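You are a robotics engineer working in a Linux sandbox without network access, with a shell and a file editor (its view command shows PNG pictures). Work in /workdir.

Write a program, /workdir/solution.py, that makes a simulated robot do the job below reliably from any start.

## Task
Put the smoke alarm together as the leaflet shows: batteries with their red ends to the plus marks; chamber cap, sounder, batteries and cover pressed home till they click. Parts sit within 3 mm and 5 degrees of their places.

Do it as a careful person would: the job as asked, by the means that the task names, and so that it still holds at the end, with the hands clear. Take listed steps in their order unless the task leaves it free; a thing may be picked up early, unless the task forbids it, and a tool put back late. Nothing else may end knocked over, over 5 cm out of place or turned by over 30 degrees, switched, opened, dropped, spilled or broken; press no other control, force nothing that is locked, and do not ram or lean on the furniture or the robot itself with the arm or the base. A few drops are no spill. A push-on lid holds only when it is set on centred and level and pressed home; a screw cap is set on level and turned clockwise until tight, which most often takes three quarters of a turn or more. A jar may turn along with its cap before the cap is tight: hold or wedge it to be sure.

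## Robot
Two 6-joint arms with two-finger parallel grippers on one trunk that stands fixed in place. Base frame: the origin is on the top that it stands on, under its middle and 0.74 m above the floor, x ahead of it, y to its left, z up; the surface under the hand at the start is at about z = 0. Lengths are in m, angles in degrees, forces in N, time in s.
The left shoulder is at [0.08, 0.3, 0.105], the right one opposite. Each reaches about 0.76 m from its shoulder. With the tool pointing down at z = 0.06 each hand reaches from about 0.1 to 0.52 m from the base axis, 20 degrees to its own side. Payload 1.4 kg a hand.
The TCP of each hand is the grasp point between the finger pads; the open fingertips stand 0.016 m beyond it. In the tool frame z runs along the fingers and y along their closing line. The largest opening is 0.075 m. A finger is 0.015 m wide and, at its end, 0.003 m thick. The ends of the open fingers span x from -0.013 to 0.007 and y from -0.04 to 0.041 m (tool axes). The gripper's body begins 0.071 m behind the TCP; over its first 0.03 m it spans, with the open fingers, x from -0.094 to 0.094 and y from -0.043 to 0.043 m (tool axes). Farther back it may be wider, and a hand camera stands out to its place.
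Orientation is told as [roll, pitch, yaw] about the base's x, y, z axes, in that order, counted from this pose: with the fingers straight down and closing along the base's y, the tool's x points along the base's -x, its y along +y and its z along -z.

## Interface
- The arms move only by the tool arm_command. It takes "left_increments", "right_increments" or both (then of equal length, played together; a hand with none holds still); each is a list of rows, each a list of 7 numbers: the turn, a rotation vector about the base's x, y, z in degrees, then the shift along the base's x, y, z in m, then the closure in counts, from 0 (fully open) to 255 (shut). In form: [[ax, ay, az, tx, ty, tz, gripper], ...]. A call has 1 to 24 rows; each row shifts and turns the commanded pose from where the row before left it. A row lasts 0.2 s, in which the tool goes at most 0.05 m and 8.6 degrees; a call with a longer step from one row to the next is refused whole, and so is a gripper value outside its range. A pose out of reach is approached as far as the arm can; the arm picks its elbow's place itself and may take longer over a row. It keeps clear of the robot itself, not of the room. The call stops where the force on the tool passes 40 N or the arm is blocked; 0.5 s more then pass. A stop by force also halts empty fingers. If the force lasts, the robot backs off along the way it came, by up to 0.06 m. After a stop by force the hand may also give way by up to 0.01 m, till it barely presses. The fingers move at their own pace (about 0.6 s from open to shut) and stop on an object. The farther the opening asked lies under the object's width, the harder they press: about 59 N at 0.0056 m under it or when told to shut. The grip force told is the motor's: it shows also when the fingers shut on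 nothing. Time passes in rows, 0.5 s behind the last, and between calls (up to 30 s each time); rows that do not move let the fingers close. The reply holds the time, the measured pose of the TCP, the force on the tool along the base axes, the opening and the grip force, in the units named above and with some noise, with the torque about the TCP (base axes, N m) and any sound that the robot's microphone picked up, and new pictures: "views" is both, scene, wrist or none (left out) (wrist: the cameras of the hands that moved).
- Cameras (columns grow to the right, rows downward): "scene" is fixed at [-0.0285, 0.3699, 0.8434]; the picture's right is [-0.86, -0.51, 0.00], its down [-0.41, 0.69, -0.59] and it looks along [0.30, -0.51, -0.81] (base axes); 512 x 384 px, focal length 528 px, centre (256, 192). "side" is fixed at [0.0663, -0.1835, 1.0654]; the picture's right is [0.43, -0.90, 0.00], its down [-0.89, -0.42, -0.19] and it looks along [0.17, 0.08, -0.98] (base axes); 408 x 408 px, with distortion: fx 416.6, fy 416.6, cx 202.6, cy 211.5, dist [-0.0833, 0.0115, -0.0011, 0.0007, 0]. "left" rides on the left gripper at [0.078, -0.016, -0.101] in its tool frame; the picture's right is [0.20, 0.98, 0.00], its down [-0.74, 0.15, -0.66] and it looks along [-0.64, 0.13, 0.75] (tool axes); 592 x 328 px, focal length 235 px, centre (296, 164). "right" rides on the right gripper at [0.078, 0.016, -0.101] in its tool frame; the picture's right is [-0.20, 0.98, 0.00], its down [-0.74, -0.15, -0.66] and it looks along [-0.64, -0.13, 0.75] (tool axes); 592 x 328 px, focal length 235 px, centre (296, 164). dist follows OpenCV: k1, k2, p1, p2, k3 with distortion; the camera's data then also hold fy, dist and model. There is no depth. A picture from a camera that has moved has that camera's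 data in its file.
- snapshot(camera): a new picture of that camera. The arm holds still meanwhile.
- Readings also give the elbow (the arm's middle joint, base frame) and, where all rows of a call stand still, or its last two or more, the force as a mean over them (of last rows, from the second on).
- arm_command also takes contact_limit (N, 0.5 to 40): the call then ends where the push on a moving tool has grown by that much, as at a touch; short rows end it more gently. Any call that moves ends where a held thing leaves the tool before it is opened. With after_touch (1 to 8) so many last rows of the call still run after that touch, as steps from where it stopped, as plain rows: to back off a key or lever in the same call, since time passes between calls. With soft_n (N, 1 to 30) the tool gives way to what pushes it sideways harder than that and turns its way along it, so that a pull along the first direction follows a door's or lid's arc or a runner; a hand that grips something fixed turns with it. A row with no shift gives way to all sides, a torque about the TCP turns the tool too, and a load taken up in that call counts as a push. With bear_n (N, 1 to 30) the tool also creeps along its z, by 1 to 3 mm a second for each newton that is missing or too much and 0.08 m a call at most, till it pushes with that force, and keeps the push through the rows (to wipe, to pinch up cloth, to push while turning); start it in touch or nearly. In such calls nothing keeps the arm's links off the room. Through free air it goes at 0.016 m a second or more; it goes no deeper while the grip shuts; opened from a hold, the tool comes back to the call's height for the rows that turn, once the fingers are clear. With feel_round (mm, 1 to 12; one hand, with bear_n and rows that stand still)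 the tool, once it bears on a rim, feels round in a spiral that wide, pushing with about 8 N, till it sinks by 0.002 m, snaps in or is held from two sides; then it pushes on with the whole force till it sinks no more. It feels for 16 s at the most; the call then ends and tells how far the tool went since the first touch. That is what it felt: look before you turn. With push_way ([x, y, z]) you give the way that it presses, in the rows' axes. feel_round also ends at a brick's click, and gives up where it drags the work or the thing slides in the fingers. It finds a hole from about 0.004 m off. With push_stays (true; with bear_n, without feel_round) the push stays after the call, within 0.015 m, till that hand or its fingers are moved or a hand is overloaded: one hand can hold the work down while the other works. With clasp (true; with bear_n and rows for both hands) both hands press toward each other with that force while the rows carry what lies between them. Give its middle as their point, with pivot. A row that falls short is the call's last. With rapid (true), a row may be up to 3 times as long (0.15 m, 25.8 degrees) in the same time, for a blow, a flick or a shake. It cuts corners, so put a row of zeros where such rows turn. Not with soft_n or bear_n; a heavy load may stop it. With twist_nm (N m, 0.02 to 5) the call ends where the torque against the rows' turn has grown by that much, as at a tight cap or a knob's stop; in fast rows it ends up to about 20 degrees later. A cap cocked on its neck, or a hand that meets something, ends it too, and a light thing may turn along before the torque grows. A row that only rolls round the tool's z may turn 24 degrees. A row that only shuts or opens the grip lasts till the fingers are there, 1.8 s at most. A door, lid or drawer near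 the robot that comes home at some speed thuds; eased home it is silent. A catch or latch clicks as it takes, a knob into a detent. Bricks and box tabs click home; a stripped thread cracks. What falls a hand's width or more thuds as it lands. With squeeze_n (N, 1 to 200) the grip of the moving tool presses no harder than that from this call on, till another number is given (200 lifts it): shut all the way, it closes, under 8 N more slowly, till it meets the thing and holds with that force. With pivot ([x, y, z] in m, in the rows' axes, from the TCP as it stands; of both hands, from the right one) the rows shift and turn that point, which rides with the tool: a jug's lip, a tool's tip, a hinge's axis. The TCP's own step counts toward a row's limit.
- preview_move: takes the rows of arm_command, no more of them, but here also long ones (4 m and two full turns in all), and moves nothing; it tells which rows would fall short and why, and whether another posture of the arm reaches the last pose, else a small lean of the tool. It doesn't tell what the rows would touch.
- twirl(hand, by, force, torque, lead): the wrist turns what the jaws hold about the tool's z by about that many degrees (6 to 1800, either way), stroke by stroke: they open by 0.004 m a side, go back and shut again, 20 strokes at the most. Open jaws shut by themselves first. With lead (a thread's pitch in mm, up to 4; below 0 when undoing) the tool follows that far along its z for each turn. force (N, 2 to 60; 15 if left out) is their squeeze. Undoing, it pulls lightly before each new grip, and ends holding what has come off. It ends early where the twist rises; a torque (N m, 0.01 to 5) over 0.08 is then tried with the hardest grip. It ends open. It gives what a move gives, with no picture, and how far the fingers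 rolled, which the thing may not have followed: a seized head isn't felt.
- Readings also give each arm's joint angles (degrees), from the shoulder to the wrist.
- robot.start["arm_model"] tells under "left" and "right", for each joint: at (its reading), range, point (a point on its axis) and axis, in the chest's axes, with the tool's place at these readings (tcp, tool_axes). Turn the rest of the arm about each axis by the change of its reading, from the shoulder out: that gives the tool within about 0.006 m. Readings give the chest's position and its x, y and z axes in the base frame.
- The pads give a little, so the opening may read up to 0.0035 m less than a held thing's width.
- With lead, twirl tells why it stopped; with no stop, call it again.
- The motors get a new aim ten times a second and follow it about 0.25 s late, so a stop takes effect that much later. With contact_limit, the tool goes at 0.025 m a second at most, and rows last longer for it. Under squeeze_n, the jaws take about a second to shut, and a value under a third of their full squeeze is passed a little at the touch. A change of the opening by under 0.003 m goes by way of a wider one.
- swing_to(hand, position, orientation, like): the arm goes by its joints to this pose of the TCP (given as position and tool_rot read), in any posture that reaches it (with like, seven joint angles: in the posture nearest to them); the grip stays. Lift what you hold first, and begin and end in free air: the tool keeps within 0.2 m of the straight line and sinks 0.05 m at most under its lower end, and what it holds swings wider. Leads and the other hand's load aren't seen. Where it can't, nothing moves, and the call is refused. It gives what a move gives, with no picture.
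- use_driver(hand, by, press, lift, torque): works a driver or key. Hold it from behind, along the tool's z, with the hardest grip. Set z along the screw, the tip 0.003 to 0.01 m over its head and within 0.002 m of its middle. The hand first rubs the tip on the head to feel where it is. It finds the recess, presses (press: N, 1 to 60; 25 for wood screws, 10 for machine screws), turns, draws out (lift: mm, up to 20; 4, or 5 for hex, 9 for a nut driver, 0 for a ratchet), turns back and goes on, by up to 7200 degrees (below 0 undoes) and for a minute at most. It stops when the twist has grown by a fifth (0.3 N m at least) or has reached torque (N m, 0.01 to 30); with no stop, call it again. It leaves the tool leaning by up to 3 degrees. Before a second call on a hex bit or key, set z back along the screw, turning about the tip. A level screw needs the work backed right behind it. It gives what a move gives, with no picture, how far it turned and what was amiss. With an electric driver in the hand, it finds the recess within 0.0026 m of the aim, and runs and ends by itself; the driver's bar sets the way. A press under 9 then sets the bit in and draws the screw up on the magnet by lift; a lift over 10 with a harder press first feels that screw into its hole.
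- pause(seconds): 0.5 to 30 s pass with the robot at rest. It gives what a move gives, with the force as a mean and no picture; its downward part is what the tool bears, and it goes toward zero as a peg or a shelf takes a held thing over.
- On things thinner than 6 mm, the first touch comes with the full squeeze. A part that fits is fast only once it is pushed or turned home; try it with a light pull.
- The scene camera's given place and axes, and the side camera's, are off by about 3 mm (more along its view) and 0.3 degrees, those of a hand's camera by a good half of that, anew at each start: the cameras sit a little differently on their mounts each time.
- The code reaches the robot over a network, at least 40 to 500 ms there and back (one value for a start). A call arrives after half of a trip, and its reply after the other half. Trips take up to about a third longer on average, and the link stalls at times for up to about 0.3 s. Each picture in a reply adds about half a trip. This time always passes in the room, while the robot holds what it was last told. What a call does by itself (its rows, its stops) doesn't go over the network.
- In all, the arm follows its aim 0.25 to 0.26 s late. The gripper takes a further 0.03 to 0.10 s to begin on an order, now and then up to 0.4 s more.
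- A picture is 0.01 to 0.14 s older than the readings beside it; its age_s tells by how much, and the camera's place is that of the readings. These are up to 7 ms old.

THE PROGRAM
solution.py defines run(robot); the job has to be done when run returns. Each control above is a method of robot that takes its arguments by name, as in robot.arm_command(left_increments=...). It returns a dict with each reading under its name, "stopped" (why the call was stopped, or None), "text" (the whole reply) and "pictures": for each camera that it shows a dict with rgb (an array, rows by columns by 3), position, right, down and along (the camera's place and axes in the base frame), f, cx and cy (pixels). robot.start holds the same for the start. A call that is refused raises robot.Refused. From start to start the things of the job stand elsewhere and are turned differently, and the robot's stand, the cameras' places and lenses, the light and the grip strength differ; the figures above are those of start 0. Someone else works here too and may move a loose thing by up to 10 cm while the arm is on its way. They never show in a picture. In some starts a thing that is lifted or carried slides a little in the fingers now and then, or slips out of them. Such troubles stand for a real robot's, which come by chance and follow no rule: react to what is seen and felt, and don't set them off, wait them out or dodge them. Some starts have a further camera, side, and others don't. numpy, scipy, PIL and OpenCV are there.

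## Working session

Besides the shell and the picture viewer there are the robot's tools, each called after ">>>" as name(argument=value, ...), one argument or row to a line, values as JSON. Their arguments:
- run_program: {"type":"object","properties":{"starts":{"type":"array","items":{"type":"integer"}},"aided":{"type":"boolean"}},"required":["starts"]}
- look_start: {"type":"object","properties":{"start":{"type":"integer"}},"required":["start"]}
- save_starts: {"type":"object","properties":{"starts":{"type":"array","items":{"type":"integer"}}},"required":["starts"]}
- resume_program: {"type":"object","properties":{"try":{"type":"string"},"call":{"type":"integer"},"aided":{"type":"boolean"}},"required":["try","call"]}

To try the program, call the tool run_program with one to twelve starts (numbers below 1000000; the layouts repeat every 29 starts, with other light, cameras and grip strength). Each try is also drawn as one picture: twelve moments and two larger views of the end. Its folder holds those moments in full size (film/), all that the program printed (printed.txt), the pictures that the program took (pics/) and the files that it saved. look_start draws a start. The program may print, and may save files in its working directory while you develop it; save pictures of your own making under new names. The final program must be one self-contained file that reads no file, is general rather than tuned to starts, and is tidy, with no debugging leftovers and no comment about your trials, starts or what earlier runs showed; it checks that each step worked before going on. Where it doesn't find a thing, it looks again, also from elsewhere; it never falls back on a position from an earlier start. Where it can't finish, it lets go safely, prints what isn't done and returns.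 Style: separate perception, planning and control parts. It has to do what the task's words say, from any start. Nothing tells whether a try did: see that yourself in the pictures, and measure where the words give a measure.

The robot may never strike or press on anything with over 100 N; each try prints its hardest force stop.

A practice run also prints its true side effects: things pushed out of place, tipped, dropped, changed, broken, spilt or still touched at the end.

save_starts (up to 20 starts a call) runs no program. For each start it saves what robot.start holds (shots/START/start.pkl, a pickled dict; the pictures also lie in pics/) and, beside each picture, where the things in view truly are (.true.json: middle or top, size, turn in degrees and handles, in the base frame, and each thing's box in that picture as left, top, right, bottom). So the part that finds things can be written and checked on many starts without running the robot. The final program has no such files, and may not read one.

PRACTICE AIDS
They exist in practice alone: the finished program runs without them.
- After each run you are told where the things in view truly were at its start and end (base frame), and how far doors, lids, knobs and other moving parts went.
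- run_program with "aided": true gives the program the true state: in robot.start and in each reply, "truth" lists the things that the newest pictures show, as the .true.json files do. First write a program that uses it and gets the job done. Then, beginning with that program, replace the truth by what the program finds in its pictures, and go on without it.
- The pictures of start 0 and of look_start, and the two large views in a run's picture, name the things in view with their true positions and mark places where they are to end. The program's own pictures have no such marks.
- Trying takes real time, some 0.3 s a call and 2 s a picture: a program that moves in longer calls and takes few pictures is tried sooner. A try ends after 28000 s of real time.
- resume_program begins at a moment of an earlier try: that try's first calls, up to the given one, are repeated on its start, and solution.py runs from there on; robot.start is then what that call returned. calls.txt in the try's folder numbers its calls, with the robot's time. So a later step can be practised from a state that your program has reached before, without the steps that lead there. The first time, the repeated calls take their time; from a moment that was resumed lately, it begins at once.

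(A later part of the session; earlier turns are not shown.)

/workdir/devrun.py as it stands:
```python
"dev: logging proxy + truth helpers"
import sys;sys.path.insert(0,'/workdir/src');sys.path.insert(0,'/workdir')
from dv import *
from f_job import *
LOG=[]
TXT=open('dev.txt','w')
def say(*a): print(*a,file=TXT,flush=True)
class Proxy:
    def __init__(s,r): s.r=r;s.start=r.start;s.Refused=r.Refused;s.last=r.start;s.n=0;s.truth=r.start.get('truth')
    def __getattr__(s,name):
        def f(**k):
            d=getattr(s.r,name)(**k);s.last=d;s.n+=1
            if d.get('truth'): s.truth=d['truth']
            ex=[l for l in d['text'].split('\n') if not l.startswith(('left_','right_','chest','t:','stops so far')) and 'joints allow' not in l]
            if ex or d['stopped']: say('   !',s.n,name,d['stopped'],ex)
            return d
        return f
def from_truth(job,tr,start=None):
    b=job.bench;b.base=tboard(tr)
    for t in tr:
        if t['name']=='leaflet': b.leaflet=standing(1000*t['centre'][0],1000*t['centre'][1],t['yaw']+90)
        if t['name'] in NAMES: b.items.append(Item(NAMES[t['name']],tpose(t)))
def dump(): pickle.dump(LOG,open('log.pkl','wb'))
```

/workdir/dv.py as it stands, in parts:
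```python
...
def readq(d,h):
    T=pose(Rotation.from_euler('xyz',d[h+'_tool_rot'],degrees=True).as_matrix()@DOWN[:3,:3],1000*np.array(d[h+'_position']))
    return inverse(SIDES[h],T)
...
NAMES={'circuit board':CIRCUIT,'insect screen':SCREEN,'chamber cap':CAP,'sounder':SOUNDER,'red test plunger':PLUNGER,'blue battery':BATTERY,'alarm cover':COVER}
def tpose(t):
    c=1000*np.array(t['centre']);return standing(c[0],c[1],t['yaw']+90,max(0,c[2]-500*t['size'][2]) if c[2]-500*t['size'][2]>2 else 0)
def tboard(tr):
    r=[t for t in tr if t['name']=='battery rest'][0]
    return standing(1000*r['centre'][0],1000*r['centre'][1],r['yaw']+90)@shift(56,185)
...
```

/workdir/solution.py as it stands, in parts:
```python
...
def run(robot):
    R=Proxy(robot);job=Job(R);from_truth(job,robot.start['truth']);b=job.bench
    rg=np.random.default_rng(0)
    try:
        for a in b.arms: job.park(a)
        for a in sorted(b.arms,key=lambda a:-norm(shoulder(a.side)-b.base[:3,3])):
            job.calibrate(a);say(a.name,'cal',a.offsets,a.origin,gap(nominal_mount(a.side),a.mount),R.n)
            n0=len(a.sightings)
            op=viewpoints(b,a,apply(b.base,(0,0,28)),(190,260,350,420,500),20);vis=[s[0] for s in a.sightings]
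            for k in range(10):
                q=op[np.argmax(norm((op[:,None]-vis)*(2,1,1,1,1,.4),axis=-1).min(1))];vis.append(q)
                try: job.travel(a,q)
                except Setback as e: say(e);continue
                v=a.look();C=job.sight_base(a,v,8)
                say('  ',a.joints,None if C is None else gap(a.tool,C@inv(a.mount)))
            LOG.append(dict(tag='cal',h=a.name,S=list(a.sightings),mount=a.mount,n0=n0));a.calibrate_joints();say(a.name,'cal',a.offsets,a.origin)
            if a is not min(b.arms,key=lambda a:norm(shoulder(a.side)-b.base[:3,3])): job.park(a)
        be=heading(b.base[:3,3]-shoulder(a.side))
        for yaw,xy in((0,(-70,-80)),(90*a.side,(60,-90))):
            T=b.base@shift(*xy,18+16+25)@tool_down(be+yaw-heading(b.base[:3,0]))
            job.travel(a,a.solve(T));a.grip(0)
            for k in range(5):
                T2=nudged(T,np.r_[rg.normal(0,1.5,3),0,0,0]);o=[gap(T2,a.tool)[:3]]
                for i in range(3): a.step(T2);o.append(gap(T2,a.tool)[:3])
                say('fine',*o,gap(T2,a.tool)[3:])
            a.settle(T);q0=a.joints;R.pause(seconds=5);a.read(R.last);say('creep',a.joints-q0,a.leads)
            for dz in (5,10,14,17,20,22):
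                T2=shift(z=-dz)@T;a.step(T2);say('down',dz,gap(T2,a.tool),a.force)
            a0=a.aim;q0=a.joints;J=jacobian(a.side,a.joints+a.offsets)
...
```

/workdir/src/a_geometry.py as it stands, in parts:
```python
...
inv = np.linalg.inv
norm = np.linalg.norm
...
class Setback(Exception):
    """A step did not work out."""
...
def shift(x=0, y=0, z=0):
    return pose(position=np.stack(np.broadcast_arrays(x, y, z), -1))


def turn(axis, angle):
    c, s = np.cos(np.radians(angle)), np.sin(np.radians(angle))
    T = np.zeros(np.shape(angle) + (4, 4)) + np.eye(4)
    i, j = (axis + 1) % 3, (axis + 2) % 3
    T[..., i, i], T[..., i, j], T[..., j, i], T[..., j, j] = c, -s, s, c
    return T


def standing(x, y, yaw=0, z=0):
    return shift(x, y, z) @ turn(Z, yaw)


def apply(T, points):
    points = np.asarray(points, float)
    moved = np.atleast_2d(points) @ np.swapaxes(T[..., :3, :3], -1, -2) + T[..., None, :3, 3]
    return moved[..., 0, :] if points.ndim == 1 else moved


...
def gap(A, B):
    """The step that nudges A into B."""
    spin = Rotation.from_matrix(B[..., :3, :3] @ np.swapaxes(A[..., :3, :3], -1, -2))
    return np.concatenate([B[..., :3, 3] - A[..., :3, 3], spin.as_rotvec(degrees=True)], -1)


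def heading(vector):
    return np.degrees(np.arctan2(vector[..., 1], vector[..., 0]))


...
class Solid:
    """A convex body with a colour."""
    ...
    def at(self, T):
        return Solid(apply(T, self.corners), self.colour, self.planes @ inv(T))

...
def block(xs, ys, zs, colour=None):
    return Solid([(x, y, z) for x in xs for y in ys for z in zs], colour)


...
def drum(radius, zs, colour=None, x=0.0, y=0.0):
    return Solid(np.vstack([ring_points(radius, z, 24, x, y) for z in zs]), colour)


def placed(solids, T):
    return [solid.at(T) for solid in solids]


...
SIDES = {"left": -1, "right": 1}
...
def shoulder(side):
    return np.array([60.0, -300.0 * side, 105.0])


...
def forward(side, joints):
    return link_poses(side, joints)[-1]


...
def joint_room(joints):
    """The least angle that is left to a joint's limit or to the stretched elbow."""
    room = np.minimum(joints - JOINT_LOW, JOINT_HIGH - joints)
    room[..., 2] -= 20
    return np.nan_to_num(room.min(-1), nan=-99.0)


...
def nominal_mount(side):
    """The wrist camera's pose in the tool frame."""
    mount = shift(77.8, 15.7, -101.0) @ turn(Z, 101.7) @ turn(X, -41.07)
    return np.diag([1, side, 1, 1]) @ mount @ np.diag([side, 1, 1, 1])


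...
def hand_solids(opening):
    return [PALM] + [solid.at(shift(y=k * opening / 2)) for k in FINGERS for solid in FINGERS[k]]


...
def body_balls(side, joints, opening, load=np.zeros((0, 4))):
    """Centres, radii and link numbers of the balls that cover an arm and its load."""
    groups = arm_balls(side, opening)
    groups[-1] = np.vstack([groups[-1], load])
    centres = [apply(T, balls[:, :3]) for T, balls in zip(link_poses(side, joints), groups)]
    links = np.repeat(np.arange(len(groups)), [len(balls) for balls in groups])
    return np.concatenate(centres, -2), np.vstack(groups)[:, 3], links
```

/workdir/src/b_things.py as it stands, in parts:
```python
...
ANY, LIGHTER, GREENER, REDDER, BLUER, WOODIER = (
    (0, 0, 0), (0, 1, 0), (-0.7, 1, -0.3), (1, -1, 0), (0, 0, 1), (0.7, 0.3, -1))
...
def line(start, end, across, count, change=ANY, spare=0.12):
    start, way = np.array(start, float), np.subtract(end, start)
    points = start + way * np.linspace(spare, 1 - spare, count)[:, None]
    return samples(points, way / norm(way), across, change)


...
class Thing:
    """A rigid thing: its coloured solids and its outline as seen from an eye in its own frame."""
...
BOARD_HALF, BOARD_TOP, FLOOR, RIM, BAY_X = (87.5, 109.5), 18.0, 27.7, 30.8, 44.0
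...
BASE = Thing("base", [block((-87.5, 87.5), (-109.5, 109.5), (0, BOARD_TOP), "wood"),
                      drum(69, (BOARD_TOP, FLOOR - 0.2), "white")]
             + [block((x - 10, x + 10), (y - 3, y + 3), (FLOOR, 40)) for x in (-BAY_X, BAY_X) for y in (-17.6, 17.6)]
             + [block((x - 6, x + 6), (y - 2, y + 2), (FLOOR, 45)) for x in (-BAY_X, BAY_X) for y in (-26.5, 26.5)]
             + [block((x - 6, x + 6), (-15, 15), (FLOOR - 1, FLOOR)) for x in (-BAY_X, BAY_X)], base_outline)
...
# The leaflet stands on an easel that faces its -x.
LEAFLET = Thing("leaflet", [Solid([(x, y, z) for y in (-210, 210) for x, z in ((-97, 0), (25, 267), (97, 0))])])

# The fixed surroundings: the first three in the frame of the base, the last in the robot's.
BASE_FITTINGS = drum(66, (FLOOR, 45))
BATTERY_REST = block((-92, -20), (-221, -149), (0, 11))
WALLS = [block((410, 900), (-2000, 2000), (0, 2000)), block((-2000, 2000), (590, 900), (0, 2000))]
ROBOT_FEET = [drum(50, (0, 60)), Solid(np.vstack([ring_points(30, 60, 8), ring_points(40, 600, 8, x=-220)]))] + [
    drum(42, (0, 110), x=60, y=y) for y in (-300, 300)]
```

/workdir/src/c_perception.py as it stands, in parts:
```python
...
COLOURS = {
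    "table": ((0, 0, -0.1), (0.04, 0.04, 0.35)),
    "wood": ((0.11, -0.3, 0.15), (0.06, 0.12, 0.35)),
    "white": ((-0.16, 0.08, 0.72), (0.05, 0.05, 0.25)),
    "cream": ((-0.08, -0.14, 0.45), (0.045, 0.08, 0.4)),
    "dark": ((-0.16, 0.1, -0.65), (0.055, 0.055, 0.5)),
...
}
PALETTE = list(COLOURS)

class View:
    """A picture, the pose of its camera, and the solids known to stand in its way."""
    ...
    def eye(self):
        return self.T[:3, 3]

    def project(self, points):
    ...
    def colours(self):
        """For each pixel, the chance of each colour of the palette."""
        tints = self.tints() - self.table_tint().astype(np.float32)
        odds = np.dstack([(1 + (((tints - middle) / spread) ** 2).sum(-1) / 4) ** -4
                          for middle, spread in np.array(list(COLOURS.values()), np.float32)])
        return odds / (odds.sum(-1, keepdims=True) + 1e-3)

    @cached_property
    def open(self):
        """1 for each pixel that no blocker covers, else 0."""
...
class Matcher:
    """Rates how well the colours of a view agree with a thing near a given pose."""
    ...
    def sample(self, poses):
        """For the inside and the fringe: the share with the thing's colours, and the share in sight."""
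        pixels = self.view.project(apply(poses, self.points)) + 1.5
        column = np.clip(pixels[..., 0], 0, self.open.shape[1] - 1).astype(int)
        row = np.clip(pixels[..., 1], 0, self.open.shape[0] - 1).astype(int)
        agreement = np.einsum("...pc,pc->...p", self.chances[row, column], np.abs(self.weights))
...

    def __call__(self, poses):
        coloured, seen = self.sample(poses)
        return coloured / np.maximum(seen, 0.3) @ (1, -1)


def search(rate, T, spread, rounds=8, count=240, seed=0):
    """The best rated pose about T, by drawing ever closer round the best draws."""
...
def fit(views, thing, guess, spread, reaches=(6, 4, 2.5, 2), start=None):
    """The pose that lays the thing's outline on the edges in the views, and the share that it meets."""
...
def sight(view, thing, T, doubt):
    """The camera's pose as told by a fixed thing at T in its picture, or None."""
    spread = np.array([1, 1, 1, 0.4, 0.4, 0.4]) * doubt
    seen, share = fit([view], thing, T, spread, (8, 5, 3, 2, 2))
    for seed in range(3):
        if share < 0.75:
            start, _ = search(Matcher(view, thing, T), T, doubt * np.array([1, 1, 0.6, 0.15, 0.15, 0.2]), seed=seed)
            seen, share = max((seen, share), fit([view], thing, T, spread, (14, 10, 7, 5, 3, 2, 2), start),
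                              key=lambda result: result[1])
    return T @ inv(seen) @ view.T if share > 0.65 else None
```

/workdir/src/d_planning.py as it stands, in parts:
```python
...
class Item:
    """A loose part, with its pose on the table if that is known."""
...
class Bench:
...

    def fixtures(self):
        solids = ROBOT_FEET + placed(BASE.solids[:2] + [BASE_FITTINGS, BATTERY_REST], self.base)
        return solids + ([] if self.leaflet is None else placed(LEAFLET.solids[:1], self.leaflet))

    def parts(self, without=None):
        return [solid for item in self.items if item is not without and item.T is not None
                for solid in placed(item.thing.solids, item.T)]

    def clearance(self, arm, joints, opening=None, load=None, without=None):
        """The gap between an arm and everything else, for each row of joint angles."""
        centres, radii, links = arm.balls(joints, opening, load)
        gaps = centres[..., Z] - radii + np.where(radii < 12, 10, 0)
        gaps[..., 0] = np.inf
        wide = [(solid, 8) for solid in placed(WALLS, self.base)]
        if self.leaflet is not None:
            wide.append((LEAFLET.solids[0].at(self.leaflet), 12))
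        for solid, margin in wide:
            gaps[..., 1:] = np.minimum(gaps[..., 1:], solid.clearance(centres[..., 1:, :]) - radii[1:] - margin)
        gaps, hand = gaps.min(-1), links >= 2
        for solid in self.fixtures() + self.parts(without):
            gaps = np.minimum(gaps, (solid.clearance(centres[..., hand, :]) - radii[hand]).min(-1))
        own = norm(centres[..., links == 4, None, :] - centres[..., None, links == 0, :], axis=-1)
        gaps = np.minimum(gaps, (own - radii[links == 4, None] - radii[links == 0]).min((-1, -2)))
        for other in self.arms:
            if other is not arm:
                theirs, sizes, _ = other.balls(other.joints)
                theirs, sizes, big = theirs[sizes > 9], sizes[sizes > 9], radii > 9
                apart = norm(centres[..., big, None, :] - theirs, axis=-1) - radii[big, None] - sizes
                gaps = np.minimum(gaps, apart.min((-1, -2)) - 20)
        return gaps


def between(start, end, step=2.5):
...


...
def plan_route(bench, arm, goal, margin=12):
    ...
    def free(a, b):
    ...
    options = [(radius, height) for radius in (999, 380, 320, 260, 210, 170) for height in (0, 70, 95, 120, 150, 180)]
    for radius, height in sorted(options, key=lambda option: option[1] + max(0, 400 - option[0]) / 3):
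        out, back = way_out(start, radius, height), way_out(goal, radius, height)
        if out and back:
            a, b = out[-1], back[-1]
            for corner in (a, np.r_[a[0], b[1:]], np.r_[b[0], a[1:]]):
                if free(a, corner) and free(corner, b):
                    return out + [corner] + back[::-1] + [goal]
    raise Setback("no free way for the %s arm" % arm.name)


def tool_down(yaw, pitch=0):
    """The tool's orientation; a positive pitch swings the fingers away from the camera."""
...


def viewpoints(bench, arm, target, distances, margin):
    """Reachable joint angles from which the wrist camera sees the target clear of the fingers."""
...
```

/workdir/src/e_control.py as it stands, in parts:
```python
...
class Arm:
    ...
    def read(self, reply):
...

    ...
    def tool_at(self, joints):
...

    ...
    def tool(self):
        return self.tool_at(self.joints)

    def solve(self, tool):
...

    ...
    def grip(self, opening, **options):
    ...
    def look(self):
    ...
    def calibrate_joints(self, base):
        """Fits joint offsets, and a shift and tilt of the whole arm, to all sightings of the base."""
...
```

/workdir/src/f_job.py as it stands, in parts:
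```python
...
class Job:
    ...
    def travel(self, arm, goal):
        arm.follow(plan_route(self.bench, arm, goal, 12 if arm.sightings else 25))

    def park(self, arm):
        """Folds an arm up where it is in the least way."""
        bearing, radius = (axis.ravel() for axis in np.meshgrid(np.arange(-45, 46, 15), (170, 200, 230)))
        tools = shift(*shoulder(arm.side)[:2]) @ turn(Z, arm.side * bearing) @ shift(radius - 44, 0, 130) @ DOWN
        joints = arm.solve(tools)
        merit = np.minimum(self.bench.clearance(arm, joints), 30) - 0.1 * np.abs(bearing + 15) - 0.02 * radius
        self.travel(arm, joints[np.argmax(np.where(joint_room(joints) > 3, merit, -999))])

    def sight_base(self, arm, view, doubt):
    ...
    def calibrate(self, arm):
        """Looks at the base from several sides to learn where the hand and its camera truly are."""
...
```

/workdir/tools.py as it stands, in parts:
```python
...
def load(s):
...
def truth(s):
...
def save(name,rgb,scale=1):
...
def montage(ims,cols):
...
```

```bash
cd /workdir; python - <<'E'
p='/workdir/src/c_perception.py';s=open(p).read()
s=s.replace("PALETTE = list(COLOURS)",'PALETTE = list(COLOURS) + ["no table"]')
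s=s.replace('''        return odds / (odds.sum(-1, keepdims=True) + 1e-3)
''','''        chances = odds / (odds.sum(-1, keepdims=True) + 1e-3)
        return np.dstack([chances, 1 - chances[..., 0] - chances[..., 1]])
''')
s+='''

def joint_rating(views, thing, T):
    """A rating of poses near T over all views, each counting as far as it shows the thing."""
    matchers = [Matcher(view, thing, T) for view in views]

    def rate(poses):
        ratings, shares = np.moveaxis([matcher.rating(poses) for matcher in matchers], 1, 0)
        return (ratings * shares).sum(0) / np.maximum(shares.sum(0), 0.7)

    return rate


def sweep(views, thing, frame, xs, ys, yaws):
    """The best pose of a large thing standing anywhere on a grid in the frame, and its rating."""
    x, y, yaw = (axis.ravel() for axis in np.meshgrid(xs, ys, yaws))
    poses = frame @ standing(x, y, yaw)
    rate = joint_rating(views, thing, frame @ standing(np.mean(xs), np.mean(ys)))
    T = poses[np.argmax(np.concatenate([rate(batch) for batch in np.array_split(poses, len(poses) // 1000 + 1)]))]
    T, rating = search(joint_rating(views, thing, T), T, (15, 15, 0, 0, 0, 6), 6, 100)
    return fit(views, thing, T, (8, 8, 0.01, 0.01, 0.01, 3), (5, 3, 2))[0], rating


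def find_base(views):
    T, rating = sweep(views, BASE, np.eye(4), np.arange(120, 521, 20), np.arange(-440, 441, 20), np.arange(-75, 91, 15))
    return T if rating > 0.35 else None


def find_leaflet(views, base):
    T, rating = sweep(views, LEAFLET, base, np.arange(220, 341, 15), np.arange(-240, 241, 20), np.arange(-20, 21, 5))
    return T, rating
'''
s=s.replace('''    def __call__(self, poses):
        coloured, seen = self.sample(poses)
        return coloured / np.maximum(seen, 0.3) @ (1, -1)
''','''    def rating(self, poses):
        """The rating of each pose, and the share of the thing that is in sight there."""
        coloured, seen = self.sample(poses)
        return coloured / np.maximum(seen, 0.2) @ (1, -1), seen.min(-1)
''').replace("search(Matcher(view, thing, T), T, doubt","search(joint_rating([view], thing, T), T, doubt")
open(p,'w').write(s)
p='/workdir/src/b_things.py';s=open(p).read()
a=s.index('LEAFLET = ');b=s.index('# The fixed surroundings')
s=s[:a]+'''EASEL = ((-97, 0), (25, 267), (97, 0))


def leaflet_outline(eye):
    (front, _), (ridge, top), _ = EASEL
    return np.vstack([line((front, -210, 0), (front, 210, 0), (1, 0, 2), 40, LIGHTER, 0.02),
                      line((ridge, -210, top), (ridge, 210, top), (1, 0, 2), 20)]
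                     + [line((front, y, 0), (ridge, y, top), (0, y / 210, 0), 24, spare=0.02) for y in (-210, 210)])


LEAFLET = Thing("leaflet", [Solid([(x, y, z) for y in (-210, 210) for x, z in EASEL], "no table")], leaflet_outline)

'''+s[b:]
open(p,'w').write(s)
p='/workdir/src/a_geometry.py';s=open(p).read()
s+='''

def arm_solids(side, joints, opening):
    """Convex bodies round the links of an arm, to tell what it hides."""
    centres, radii, links = body_balls(side, joints, opening)
    spokes = np.array([(x, y, z) for x in (-1, 0, 1) for y in (-1, 0, 1) for z in (-1, 0, 1) if x or y or z])
    shells = centres[:, None] + radii[:, None, None] * spokes / norm(spokes, axis=1)[:, None]
    groups = [links == 0, links == 1, (links == 2) | (links == 3), (links == 4) & (radii > 20)]
    return ([Solid(shells[group].reshape(-1, 3)) for group in groups]
            + placed(hand_solids(opening), forward(side, joints)))
'''
open(p,'w').write(s)
E
cat > t.py <<'E'
from dv import *
out={}
for s in range(40):
    st=load(s);tr=truth(s)
    bl=ROBOT_FEET+sum((arm_solids(SIDES[h],readq(st,h),75) for h in SIDES),[])
    V=[View(st['pictures'][c],None,bl) for c in('scene','side')]
    t=time.time();B=find_base(V);B1=find_base(V[:1])
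    if B is None: print(s,'none');continue
    L,r=find_leaflet(V,B);L1,r1=find_leaflet(V[:1],B);out[s]=(B,L)
    f=lambda T:np.r_[T[:2,3],heading(T[:3,0])].round()
    lt=[standing(1000*t['centre'][0],1000*t['centre'][1],t['yaw']+90) for t in tr if t['name']=='leaflet']
    print(s,f(B),None if B1 is None else f(inv(B)@B1),'rest',f(inv(B)@tboard(tr)@shift(-56,-185)),'leaf',f(inv(B)@L),round(r,2),round(r1,2),*([f(inv(lt[0])@L),f(inv(lt[0])@L1)] if lt else [f(inv(L)@L1)]))
pickle.dump(out,open('tmp/boards.pkl','wb'))
E
time python t.py
```

```text
0 [284. -51.  45.] [-0. -1. -0.] rest [ -50. -188.   -0.] leaf [304. -39.  -1.] 0.48 0.33 [-1.  3.  0.] [ -7. -65.  19.]
1 [322. -97.  -0.] [ 0. -1.  0.] rest [ -57. -178.    0.] leaf [ 258. -248.  -20.] 0.16 0.18 [ -37. -334.  -21.] [ -7. -10.   8.]
2 [320. -89.   0.] [  60. -322.  -33.] rest [ -55. -185.   -0.] leaf [245.  11.  -2.] 0.3 0.15 [4. 1. 1.] [11.  3.  0.]
3 [ 315. -239.    0.] [-3.  3. -1.] rest [   0. -239.   12.] leaf [283.  90.   5.] 0.25 0.31 [-6. -3.  2.] [  -5. -132.   -1.]
4 [ 312. -187.    0.] [-0.  0. -0.] rest [ -47. -188.   -0.] leaf [311. -85.  -1.] 0.52 0.31 [ 5. -4. -1.] [-18.   6.   4.]
5 [322. 210.  -0.] [-1.  0.  0.] rest [ -57. -185.    0.] leaf [274. 113.  -5.] 0.45 0.3 [-4. 12. -5.]
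6 [318. 210.  -0.] [-12. -14.   0.] rest [  14. -170.    6.] leaf [267.  50.   9.] 0.4 0.21 [ -6. -19.  -3.] [-13.  32.   1.]
7 [320. 207.  -0.] [-1. -1.  0.] rest [ -55. -182.    0.] leaf [ 247. -144.  -18.] 0.11 0.2 [-21. 103.   2.]
8 [320. -86.  -1.] [-0.  1.  0.] rest [ -53. -189.    1.] leaf [254.  24. -18.] 0.24 0.16 [-22. -36. -13.] [-36. -33. -18.]
9 [318. -85.   0.] [ 5. -4. -1.] rest [ -54. -190.   -0.] leaf [276. -54.   0.] 0.23 0.19 [ 4.  2. -1.] [ 5. -5. -0.]
10 [318. 215.  -0.] [-1. -1.  0.] rest [ -52. -190.    0.] leaf [265. -73.  -3.] 0.18 0.23 [ 4. 22. -0.] [ 3. 72. -0.]
11 [ 322. -240.   -2.] [ 4. -2.  3.] rest [ -49. -187.    2.] leaf [283.  90.   3.] 0.31 0.29 [ 1.  1. -3.] [-4.  3.  9.]
12 [ 219. -188.   -0.] [1. 4. 0.] rest [ -53. -188.    0.] leaf [307.  84.   2.] 0.3 0.23 [ 8.  2. -0.] [  76. -251.   26.]
13 [ 272. -135.   -0.] [13. 21.  1.] rest [ -56. -190.    0.] leaf [258.  89. -15.] 0.23 0.18 [-32.   9. -17.] [-31.  28. -17.]
14 [ 330. -232.   -0.] [0. 0. 0.] rest [ -64. -193.    0.] leaf [298.  14.  -7.] 0.29 0.31 [ 6. -2. -4.] [15.  9. -0.]
15 [317. -93.  -0.] [ 8. 16. -1.] rest [ -52. -182.    0.] leaf [274.  21.  -5.] 0.3 0.26 [ 0. -4. -0.] [-20.  17. -12.]
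16 [ 319. -195.    0.] [ 1. -2. -0.] rest [ -55. -180.   -0.] leaf [264. -94.   3.] 0.35 0.3 [ 4. -1. -0.] [  5. -14.   0.]
17 [ 322. -190.    0.] [ 5. -9.  0.] rest [ -57. -185.   -0.] leaf [280.  61.   2.] 0.29 0.31 [-2. 13. -2.] [ 25. -13. -12.]
18 [320. -92.   0.] [ 0. -7.  0.] rest [ -55. -183.   -0.] leaf [308.  16.   2.] 0.28 0.28 [ 3. -5. -0.] [-7.  7.  4.]
19 [ 322. -139.    0.] [ 1.  3. -0.] rest [ -57. -186.   -0.] leaf [274. -69.   1.] 0.42 0.33 [ 1. -1. -1.] [-10.  10.  -9.]
20 [316. 208.  -0.] [1. 3. 0.] rest [  55. -189.  -24.] leaf [234.  61.   3.] 0.26 0.33 [-2.  2.  0.] [0. 1. 0.]
21 [321. -89.  -0.] [ -5. -19.   0.] rest [ -55. -186.    0.] leaf [292. -24.   7.] 0.24 0.17 [ 4. -7.  1.] [-13. -29.  14.]
22 [ 322. -186.   -0.] [1. 0. 0.] rest [ -57. -189.    0.] leaf [303. 122.   2.] 0.34 0.48 [5. 4. 0.] [4. 6. 0.]
23 [ 326. -238.   -0.] [-13.  -3.   1.] rest [ -60. -188.    0.] leaf [263.  15.   8.] 0.54 0.27 [ 4.  0. -0.] [ 1. -4. -2.]
24 [320. -99.   0.] [-0. -0. -0.] rest [ -55. -176.   -0.] leaf [284.  10.   6.] 0.22 0.22 [  4. -15.   0.] [  2. -13.   1.]
25 [ 321. -241.    1.] [-5.  9. -0.] rest [ -58. -183.   -1.] leaf [310.  55.  -1.] 0.39 0.21 [ 7.  2. -3.] [  61. -252.   22.]
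26 [318. 211.   1.] [ 0.  1. -0.] rest [ -55. -186.   -1.] leaf [304.  -1.   3.] 0.17 0.2 [ 9.  8. -4.]
27 [ 314. -184.   -0.] [-0.  0. -0.] rest [ -49. -191.    0.] leaf [312. -38.  -0.] 0.33 0.4 [4. 6. 3.] [-4.  7.  0.]
28 [ 321. -187.    0.] [  1. -14.   0.] rest [ -57. -188.   -0.] leaf [270. -77.  -1.] 0.31 0.33 [4. 2. 0.] [ -4. -16.  -7.]
29 [293. -44.  45.] [-0. -0. -0.] rest [ -61. -187.    0.] leaf [301. -41.  -1.] 0.4 0.41 [ 8. -1. -0.] [  7. -21.  -0.]
30 [320. -93.   0.] [ 188. -238.  -76.] rest [ -56. -181.   -0.] leaf [295.  75.  -4.] 0.26 0.22 [-3. -6. -4.] [-53.  37. -34.]
31 [321. -89.   1.] [-3. -3. -1.] rest [ -58. -185.   -1.] leaf [240.  11.  -2.] 0.56 0.25 [0. 3. 0.] [-35.  21. -21.]
32 [ 324. -239.   -0.] [1. 0. 0.] rest [  -7. -239.   12.] leaf [288.  97.   3.] 0.49 0.3 [10.  1. -0.] [10.  2. -0.]
33 [ 315. -191.   -0.] [17.  0.  0.] rest [ -49. -185.    0.] leaf [309. -78.   4.] 0.27 0.23 [ 6. -2.  3.] [ 5. -4.  5.]
34 [327. 218.   0.] [ 0.  0. -0.] rest [ -62. -193.   -0.] leaf [279. 106.  -7.] 0.3 0.35 [ 1. 11.  1.]
35 [326. 209.  -1.] None rest [   8. -169.    7.] leaf [275.  39.  -1.] 0.12 0.12 [  7. -38. -14.] [  65. -100.  -37.]
36 [321. 209.   0.] [-0.  0.  0.] rest [ -56. -183.   -0.] leaf [236. -60. -25.] 0.24 0.2 [7. 7. 2.]
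37 [322. -90.   0.] [-2. -3. -0.] rest [ -58. -184.   -0.] leaf [285.  58.  -5.] 0.33 0.17 [7. 0. 0.] [-22.   5. -14.]
38 [321. -88.   0.] [-0. -0. -0.] rest [ -56. -187.   -0.] leaf [277. -43.   1.] 0.25 0.25 [ 7.  9. -0.] [  15. -146.    3.]
39 [318. 212.  -0.] [-7. -1.  1.] rest [ -52. -188.    0.] leaf [253. -89.   4.] 0.18 0.21 [-7.  2.  6.] [ -32. -110.  -19.]
real	3m49.134s
user	5m55.353s
sys	0m17.752s
```

```bash
cd /workdir; python - <<'E'
p='/workdir/src/b_things.py';s=open(p).read()
a=s.index('# The fixed surroundings');b=s.index('WALLS = ')
s=s[:a]+'''BATTERY_REST = Thing("battery rest", [block((-34, 34), (-35, 35), (0, 6), "dark"), block((-25, 25), (-28, 28), (6, 11), "dark")])

# The surroundings in the frame of the base, and the robot's fixed parts in its own.
BASE_FITTINGS = drum(66, (FLOOR, 45))
ANY_EASEL = Solid([(x, y, z) for y in (-370, 370) for x, z in ((105, 0), (220, 267), (410, 267), (410, 0))])
'''+s[b:]
open(p,'w').write(s)
p='/workdir/src/d_planning.py';s=open(p).read()
a=s.index('    def fixtures');b=s.index('    def parts')
s=s[:a]+'''    def fixtures(self):
        return ROBOT_FEET + placed(BASE.solids[:2] + [BASE_FITTINGS], self.base)

    def easel(self):
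        """The leaflet's easel, or all the room that it may take up while it has not been seen."""
        return ANY_EASEL.at(self.base) if self.leaflet is None else LEAFLET.solids[0].at(self.leaflet)

'''+s[b:]
s=s.replace('''        wide = [(solid, 8) for solid in placed(WALLS, self.base)]
        if self.leaflet is not None:
            wide.append((LEAFLET.solids[0].at(self.leaflet), 12))
        for solid, margin in wide:
''','''        for solid, margin in zip(placed(WALLS, self.base) + [self.easel()], (0, 0, 10)):
''').replace("radii[links == 0]).min((-1, -2)))","radii[links == 0]).min((-1, -2)) + 12)")
s=s.replace('''    raise Setback("no free way''','''    vias = np.random.default_rng(0).uniform((-40, -45, 60, 0, 90, -100), (110, 30, 150, 40, 90, 100), (400, 6))
    vias[:, 3] += 180 - vias[:, 1] - vias[:, 2] - 45
    vias = vias[joint_room(vias) > 3]
    vias = vias[bench.clearance(arm, vias) > margin]
    firsts, lasts = ([via for via in vias[np.argsort(norm(vias - end, axis=1))[:60]] if free(end, via)][:12]
                     for end in (start, goal))
    for a, b in sorted(((a, b) for a in firsts for b in lasts), key=lambda pair: norm(pair[0] - pair[1])):
        if free(a, b):
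            return [a, b, goal]
    raise Setback("no free way''')
open(p,'w').write(s)
p='/workdir/src/f_job.py';s=open(p).read()
s=s.replace('''    def park(self, arm):''','''    def draw_in(self, arm):
        """Pulls a hand straight back toward its shoulder, through room that the arm already takes up."""
        reach = turn(Z, arm.side * arm.joints[0]) @ shift(150, 0, 150) @ tool_down(0, 0)
        arm.follow([np.r_[arm.solve(shift(*shoulder(arm.side)[:2]) @ reach)[:5], arm.joints[5]]])

    def fixed_views(self):
        blockers = ROBOT_FEET + [solid.at(arm.stand) for arm in self.bench.arms
                                 for solid in arm_solids(arm.side, arm.joints + arm.offsets, arm.opening)]
        return [View(self.robot.snapshot(camera=name)["pictures"][name], blockers=blockers)
                for name in self.robot.start["pictures"] if name not in SIDES]

    def park(self, arm):''').replace("12 if arm.sightings else 25","12 if arm.sightings else 20")
open(p,'w').write(s)
p='/workdir/devrun.py';s=open(p).read()
s=s.replace("b=job.bench;b.base=tboard(tr)","b=job.bench").replace("        if t['name'] in NAMES","        if t['name']=='battery rest': b.items.append(Item(BATTERY_REST,tpose(t)))\n        if t['name'] in NAMES")
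open(p,'w').write(s)
E
cat > t.py <<'E'
from dv import *
from f_job import *
import devrun
BD=pickle.load(open('tmp/boards.pkl','rb'))
class Fake:
    def __init__(s,k): s.start=load(k)
for k in range(29):
    job=Job(Fake(k));b=job.bench;b.base=BD[k][0];devrun.from_truth(job,truth(k))
    o=[]
    for a in b.arms:
        def follow(w,a=a): a.path=between(a.joints,w[-1]);a.joints=w[-1];a.aim=w[-1]
        a.follow=follow
        T0=a.tool[:3,3];job.draw_in(a);c=b.clearance(a,a.path);o+=[T0.round(),a.joints[[0,5]].round(),c[0].round(),c.min().round()]
    a=min(b.arms,key=lambda a:norm(shoulder(a.side)-b.base[:3,3]));b.leaflet=None
    op=viewpoints(b,a,apply(b.base,(0,0,28)),(190,230,280),30)
    print(k,*o,len(op))
E
python t.py
```

```text
0 [308. 295. 181.] [1. 1.] 26.0 24.0 [ 397. -295.  119.] [ 1. -0.] 92.0 26.0 164
1 [397. 295. 112.] [1. 0.] 53.0 27.0 [ 397. -295.  119.] [1. 1.] 63.0 27.0 163
2 [398. 295. 114.] [0. 1.] 86.0 27.0 [ 398. -295.  119.] [1. 1.] 8.0 8.0 163
3 [398. 295. 116.] [1. 1.] -10.0 -14.0 [ 398. -296.  119.] [0. 1.] 58.0 27.0 140
4 [399. 295. 109.] [1. 1.] 41.0 27.0 [ 399. -296.  127.] [0. 1.] 66.0 27.0 146
5 [160. 542. 124.] [-59. -59.] 82.0 81.0 [ 399. -296.  125.] [0. 0.] 60.0 27.0 146
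6 [397. 295. 113.] [1. 1.] 36.0 27.0 [ 397. -295.  119.] [1. 1.] 50.0 27.0 145
7 [190. 629. 109.] [-62. -62.] 63.0 63.0 [ 397. -295.  119.] [0. 1.] 49.0 27.0 145
8 [398. 295. 108.] [0. 1.] 66.0 27.0 [ 397. -295.  119.] [1. 1.] 31.0 27.0 162
9 [396. 296. 119.] [0. 1.] 93.0 27.0 [ 396. -295.  126.] [1. 1.] 50.0 27.0 163
10 [397. 295. 108.] [0. 1.] 38.0 27.0 [ 397. -295.  119.] [0. 1.] 66.0 27.0 143
11 [398. 296. 114.] [0. 1.] -18.0 -18.0 [ 395. -296.  121.] [0. 0.] 60.0 27.0 140
12 [395. 295. 113.] [1. 1.] 39.0 27.0 [ 399. -295.  119.] [0. 1.] -16.0 -16.0 113
13 [397. 295. 113.] [1. 1.] 67.0 27.0 [ 397. -295.  119.] [0. 1.] 21.0 21.0 143
14 [397. 295. 113.] [0. 1.] -5.0 -6.0 [ 397. -295.  119.] [0. 1.] 58.0 27.0 147
15 [393. 296. 114.] [0. 1.] 72.0 27.0 [ 397. -296.  119.] [0. 1.] 25.0 25.0 162
16 [396. 295. 113.] [1. 1.] 34.0 27.0 [ 397. -295.  119.] [0. 1.] 33.0 27.0 148
17 [395. 295. 113.] [1. 1.] 38.0 27.0 [ 399. -295.  119.] [1. 1.] 58.0 27.0 150
18 [396. 295. 120.] [1. 1.] 87.0 27.0 [ 397. -295.  126.] [0. 1.] 84.0 27.0 162
19 [393. 295. 113.] [1. 1.] 89.0 27.0 [ 399. -295.  119.] [1. 1.] 50.0 27.0 158
20 [396. 295. 124.] [0. 1.] 11.0 11.0 [ 399. -296.  127.] [0. 1.] 92.0 27.0 144
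21 [398. 296. 117.] [0. 1.] 90.0 27.0 [ 395. -296.  124.] [0. 1.] 75.0 27.0 163
22 [396. 295. 107.] [1. 0.] 42.0 27.0 [ 398. -296.  120.] [0. 1.] 59.0 27.0 150
23 [398. 295. 107.] [1. 1.] -11.0 -12.0 [ 398. -296.  125.] [0. 1.] 52.0 27.0 144
24 [396. 295. 113.] [1. 1.] 84.0 27.0 [ 397. -295.  119.] [0. 0.] 71.0 27.0 163
25 [398. 295. 117.] [0. 1.] -12.0 -17.0 [ 396. -295.  119.] [1. 1.] 58.0 27.0 139
26 [190. 629. 110.] [-62. -62.] 67.0 67.0 [ 397. -295.  119.] [1. 1.] 63.0 27.0 145
27 [396. 295. 117.] [1. 1.] 44.0 27.0 [ 398. -295.  119.] [1. 1.] 58.0 27.0 148
28 [397. 295. 113.] [0. 1.] 41.0 27.0 [ 397. -296.  120.] [0. 1.] 41.0 27.0 150
```

```bash
cd /workdir; cat > t.py <<'E'
from dv import *
BD=pickle.load(open('tmp/boards.pkl','rb'))
ims=[]
for s,c in((7,'scene'),(9,'scene'),(2,'scene'),(11,'scene'),(11,'side'),(26,'side')):
    v=View(load(s)['pictures'][c]);B=BD[s][0]
    x,y=np.meshgrid(np.arange(-450,500,2.),np.arange(750,-700,-2.))
    P=apply(B,np.c_[x.ravel(),y.ravel(),0*x.ravel()]);uv=v.project(P).reshape(*x.shape,2).astype(np.float32)
    im=cv2.remap(v.picture['rgb'],uv,None,cv2.INTER_LINEAR)
    for yy in(590,620,-610): im[(750-yy)//2,::4]=(0,255,255)
    for xx in(410,-390): im[::4,(xx+450)//2]=(0,255,255)
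    ims.append(im)
save('a.png',montage(ims,3))
E
rm tmp/a.png; python t.py
```

```text
(no output)
```

View /workdir/tmp/a.png

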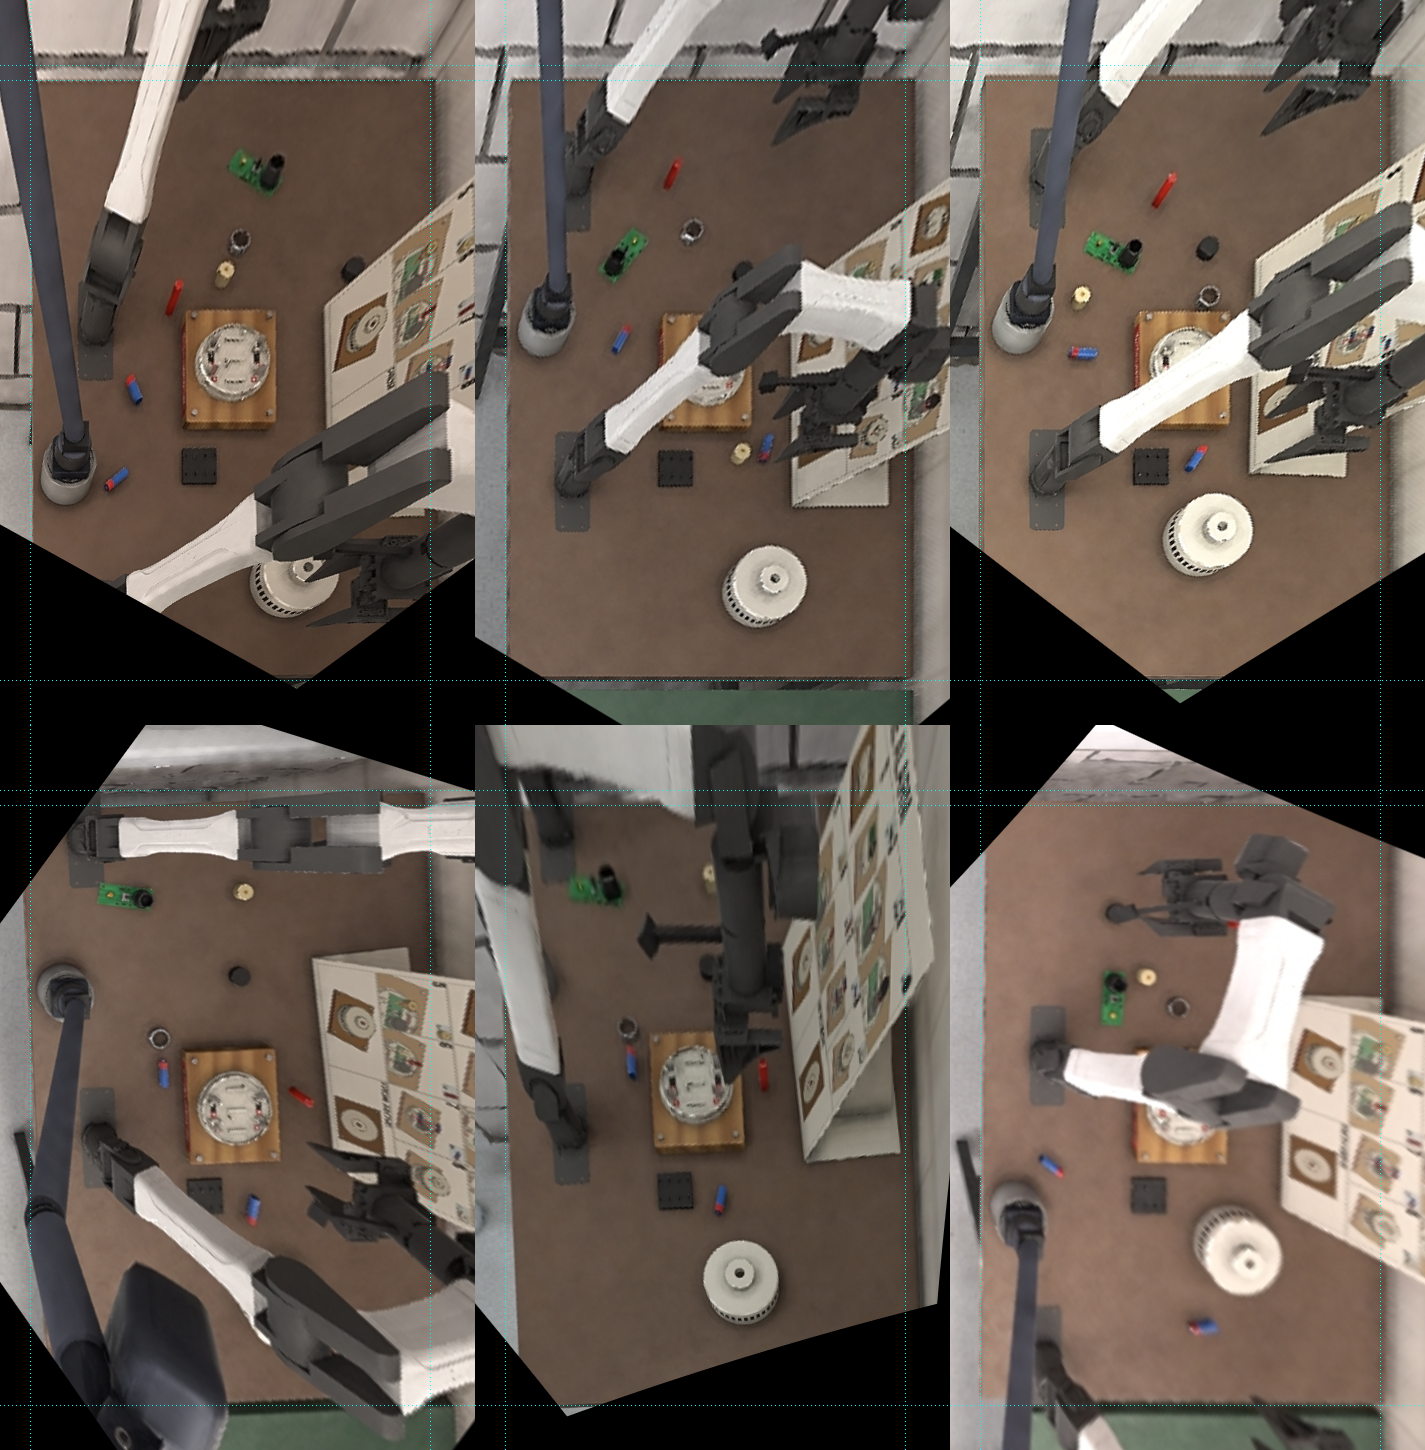

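```bash
cd /workdir; python - <<'E'
p='/workdir/src/b_things.py';s=open(p).read()
s=s.replace("block((410, 900)","block((425, 900)").replace("(590, 900)","(610, 900)").replace("(410, 267), (410, 0)","(425, 267), (425, 0)")
s=s.replace("drum(42, (0, 110), x=60, y=y) for y in (-300, 300)]","solid for y in (-300, 300) for solid in (drum(42, (0, 110), x=60, y=y), block((24, 96), (y - 100, y + 100), (0, 6)))]")
open(p,'w').write(s)
p='/workdir/src/d_planning.py';s=open(p).read()
s=s.replace("(0, 0, 10)):","(np.where(links < 2, -20, 0), 0, 10)[::1]):").replace("gaps[..., 1:] = np.minimum(gaps[..., 1:], solid.clearance(centres[..., 1:, :]) - radii[1:] - margin)","gaps = np.minimum(gaps, solid.clearance(centres) - radii - margin)")
s=s.replace("(np.where(links < 2, -20, 0), 0, 10)[::1]","(0, np.where(links < 2, -20, 0), 10)").replace("        gaps[..., 0] = np.inf\n","")
open(p,'w').write(s)
s=open('/workdir/solution.py').read()
a=s.index("        for a in b.arms: job.park(a)");b=s.index("        be=heading")
s=s[:a]+'''        for a in b.arms: job.draw_in(a)
        V=job.fixed_views();b.base=find_base(V)
        a=min(b.arms,key=lambda a:norm(shoulder(a.side)-b.base[:3,3]))
        job.calibrate(a);say(a.name,'cal',a.errors,gap(nominal_mount(a.side),a.mount),R.n)
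        for q,S in a.sightings: say('  res',gap(a.tool_at(q)@a.mount@S,b.base))
'''+s[b:]
s=s.replace("job.travel(a,a.solve(T));a.grip(0)","job.travel(a,a.solve(T));v=a.look();C=job.sight_base(a,v,5);say('check',None if C is None else gap(v.T@inv(C)@b.base,b.base));a.calibrate_joints(b.base);a.grip(0)")
open('/workdir/solution.py','w').write(s)
E
```

```text
(no output)
```

>>> run_program(
  starts=[4,10],
  aided=true,
)

```text
start 4: the program ran to its end; ended at 138 s after 98 calls; force stops 0; side effects: none; picture: runs/009_start4/film.png
truly, at the start (base frame, m): circuit board middle [0.48, 0.015, 0.013], turned 166.0 degrees; insect screen middle [0.144, -0.084, 0.005], turned -27.0 degrees; red test plunger middle [0.457, -0.073, 0.022], turned 55.0 degrees; chamber cap middle [0.343, 0.083, 0.006], turned -125.0 degrees; sounder middle [0.328, 0.151, 0.008], turned -165.0 degrees; blue battery middle [0.282, -0.044, 0.007], turned 102.0 degrees; blue battery middle [0.126, -0.156, 0.007], turned 21.0 degrees; alarm cover middle [0.379, -0.525, 0.027], turned -91.0 degrees; battery rest middle [0.265, -0.375, 0.006], turned -90.0 degrees; leaflet middle [0.618, -0.268, 0.133], turned -90.0 degrees
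truly, at the end (base frame, m): circuit board middle [0.48, 0.015, 0.013], turned 166.0 degrees; insect screen middle [0.144, -0.084, 0.005], turned -27.0 degrees; red test plunger middle [0.457, -0.073, 0.022], turned 55.0 degrees; chamber cap middle [0.343, 0.083, 0.006], turned -125.0 degrees; sounder middle [0.328, 0.151, 0.008], turned -165.0 degrees; blue battery middle [0.282, -0.044, 0.007], turned 102.0 degrees; blue battery middle [0.126, -0.156, 0.007], turned 21.0 degrees; alarm cover middle [0.379, -0.525, 0.027], turned -91.0 degrees; battery rest middle [0.265, -0.375, 0.006], turned -90.0 degrees; leaflet middle [0.618, -0.268, 0.133], turned -90.0 degrees

start 10: the program ran to its end; ended at 141 s after 95 calls; force stops 0; side effects: none; picture: runs/009_start10/film.png
truly, at the start (base frame, m): circuit board middle [0.218, 0.448, 0.013], turned 26.0 degrees; insect screen middle [0.279, 0.357, 0.005], turned 91.0 degrees; red test plunger middle [0.44, 0.423, 0.022], turned 62.0 degrees; chamber cap middle [0.416, 0.351, 0.006], turned -22.0 degrees; sounder middle [0.435, 0.262, 0.008], turned 80.0 degrees; blue battery middle [0.176, 0.334, 0.007], turned 135.0 degrees; blue battery middle [0.136, 0.03, 0.007], turned -4.0 degrees; alarm cover middle [0.318, -0.146, 0.027], turned 178.0 degrees; leaflet middle [0.577, 0.119, 0.133], turned -93.0 degrees; battery rest middle [0.265, 0.025, 0.006], turned -90.0 degrees; white pizza box lid flap middle [0.21, -0.682, 0.002], turned to 0.0 degrees (shut 90.0, open 0.0)
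truly, at the end (base frame, m): circuit board middle [0.218, 0.448, 0.013], turned 26.0 degrees; insect screen middle [0.279, 0.357, 0.005], turned 91.0 degrees; red test plunger middle [0.44, 0.423, 0.022], turned 62.0 degrees; chamber cap middle [0.416, 0.351, 0.006], turned -22.0 degrees; sounder middle [0.435, 0.262, 0.008], turned 80.0 degrees; blue battery middle [0.176, 0.334, 0.007], turned 135.0 degrees; blue battery middle [0.136, 0.03, 0.007], turned -4.0 degrees; alarm cover middle [0.318, -0.146, 0.027], turned 178.0 degrees; battery rest middle [0.265, 0.025, 0.006], turned -90.0 degrees; leaflet middle [0.577, 0.119, 0.133], turned -93.0 degrees; white pizza box lid flap middle [0.21, -0.682, 0.002], turned to 0.0 degrees (shut 90.0, open 0.0)
truly, parts that move: white pizza box lid flap turns from 90 (shut) to 0 (open) degrees: 0 at the start, 0 to 0 on the way, 0 at the end
```

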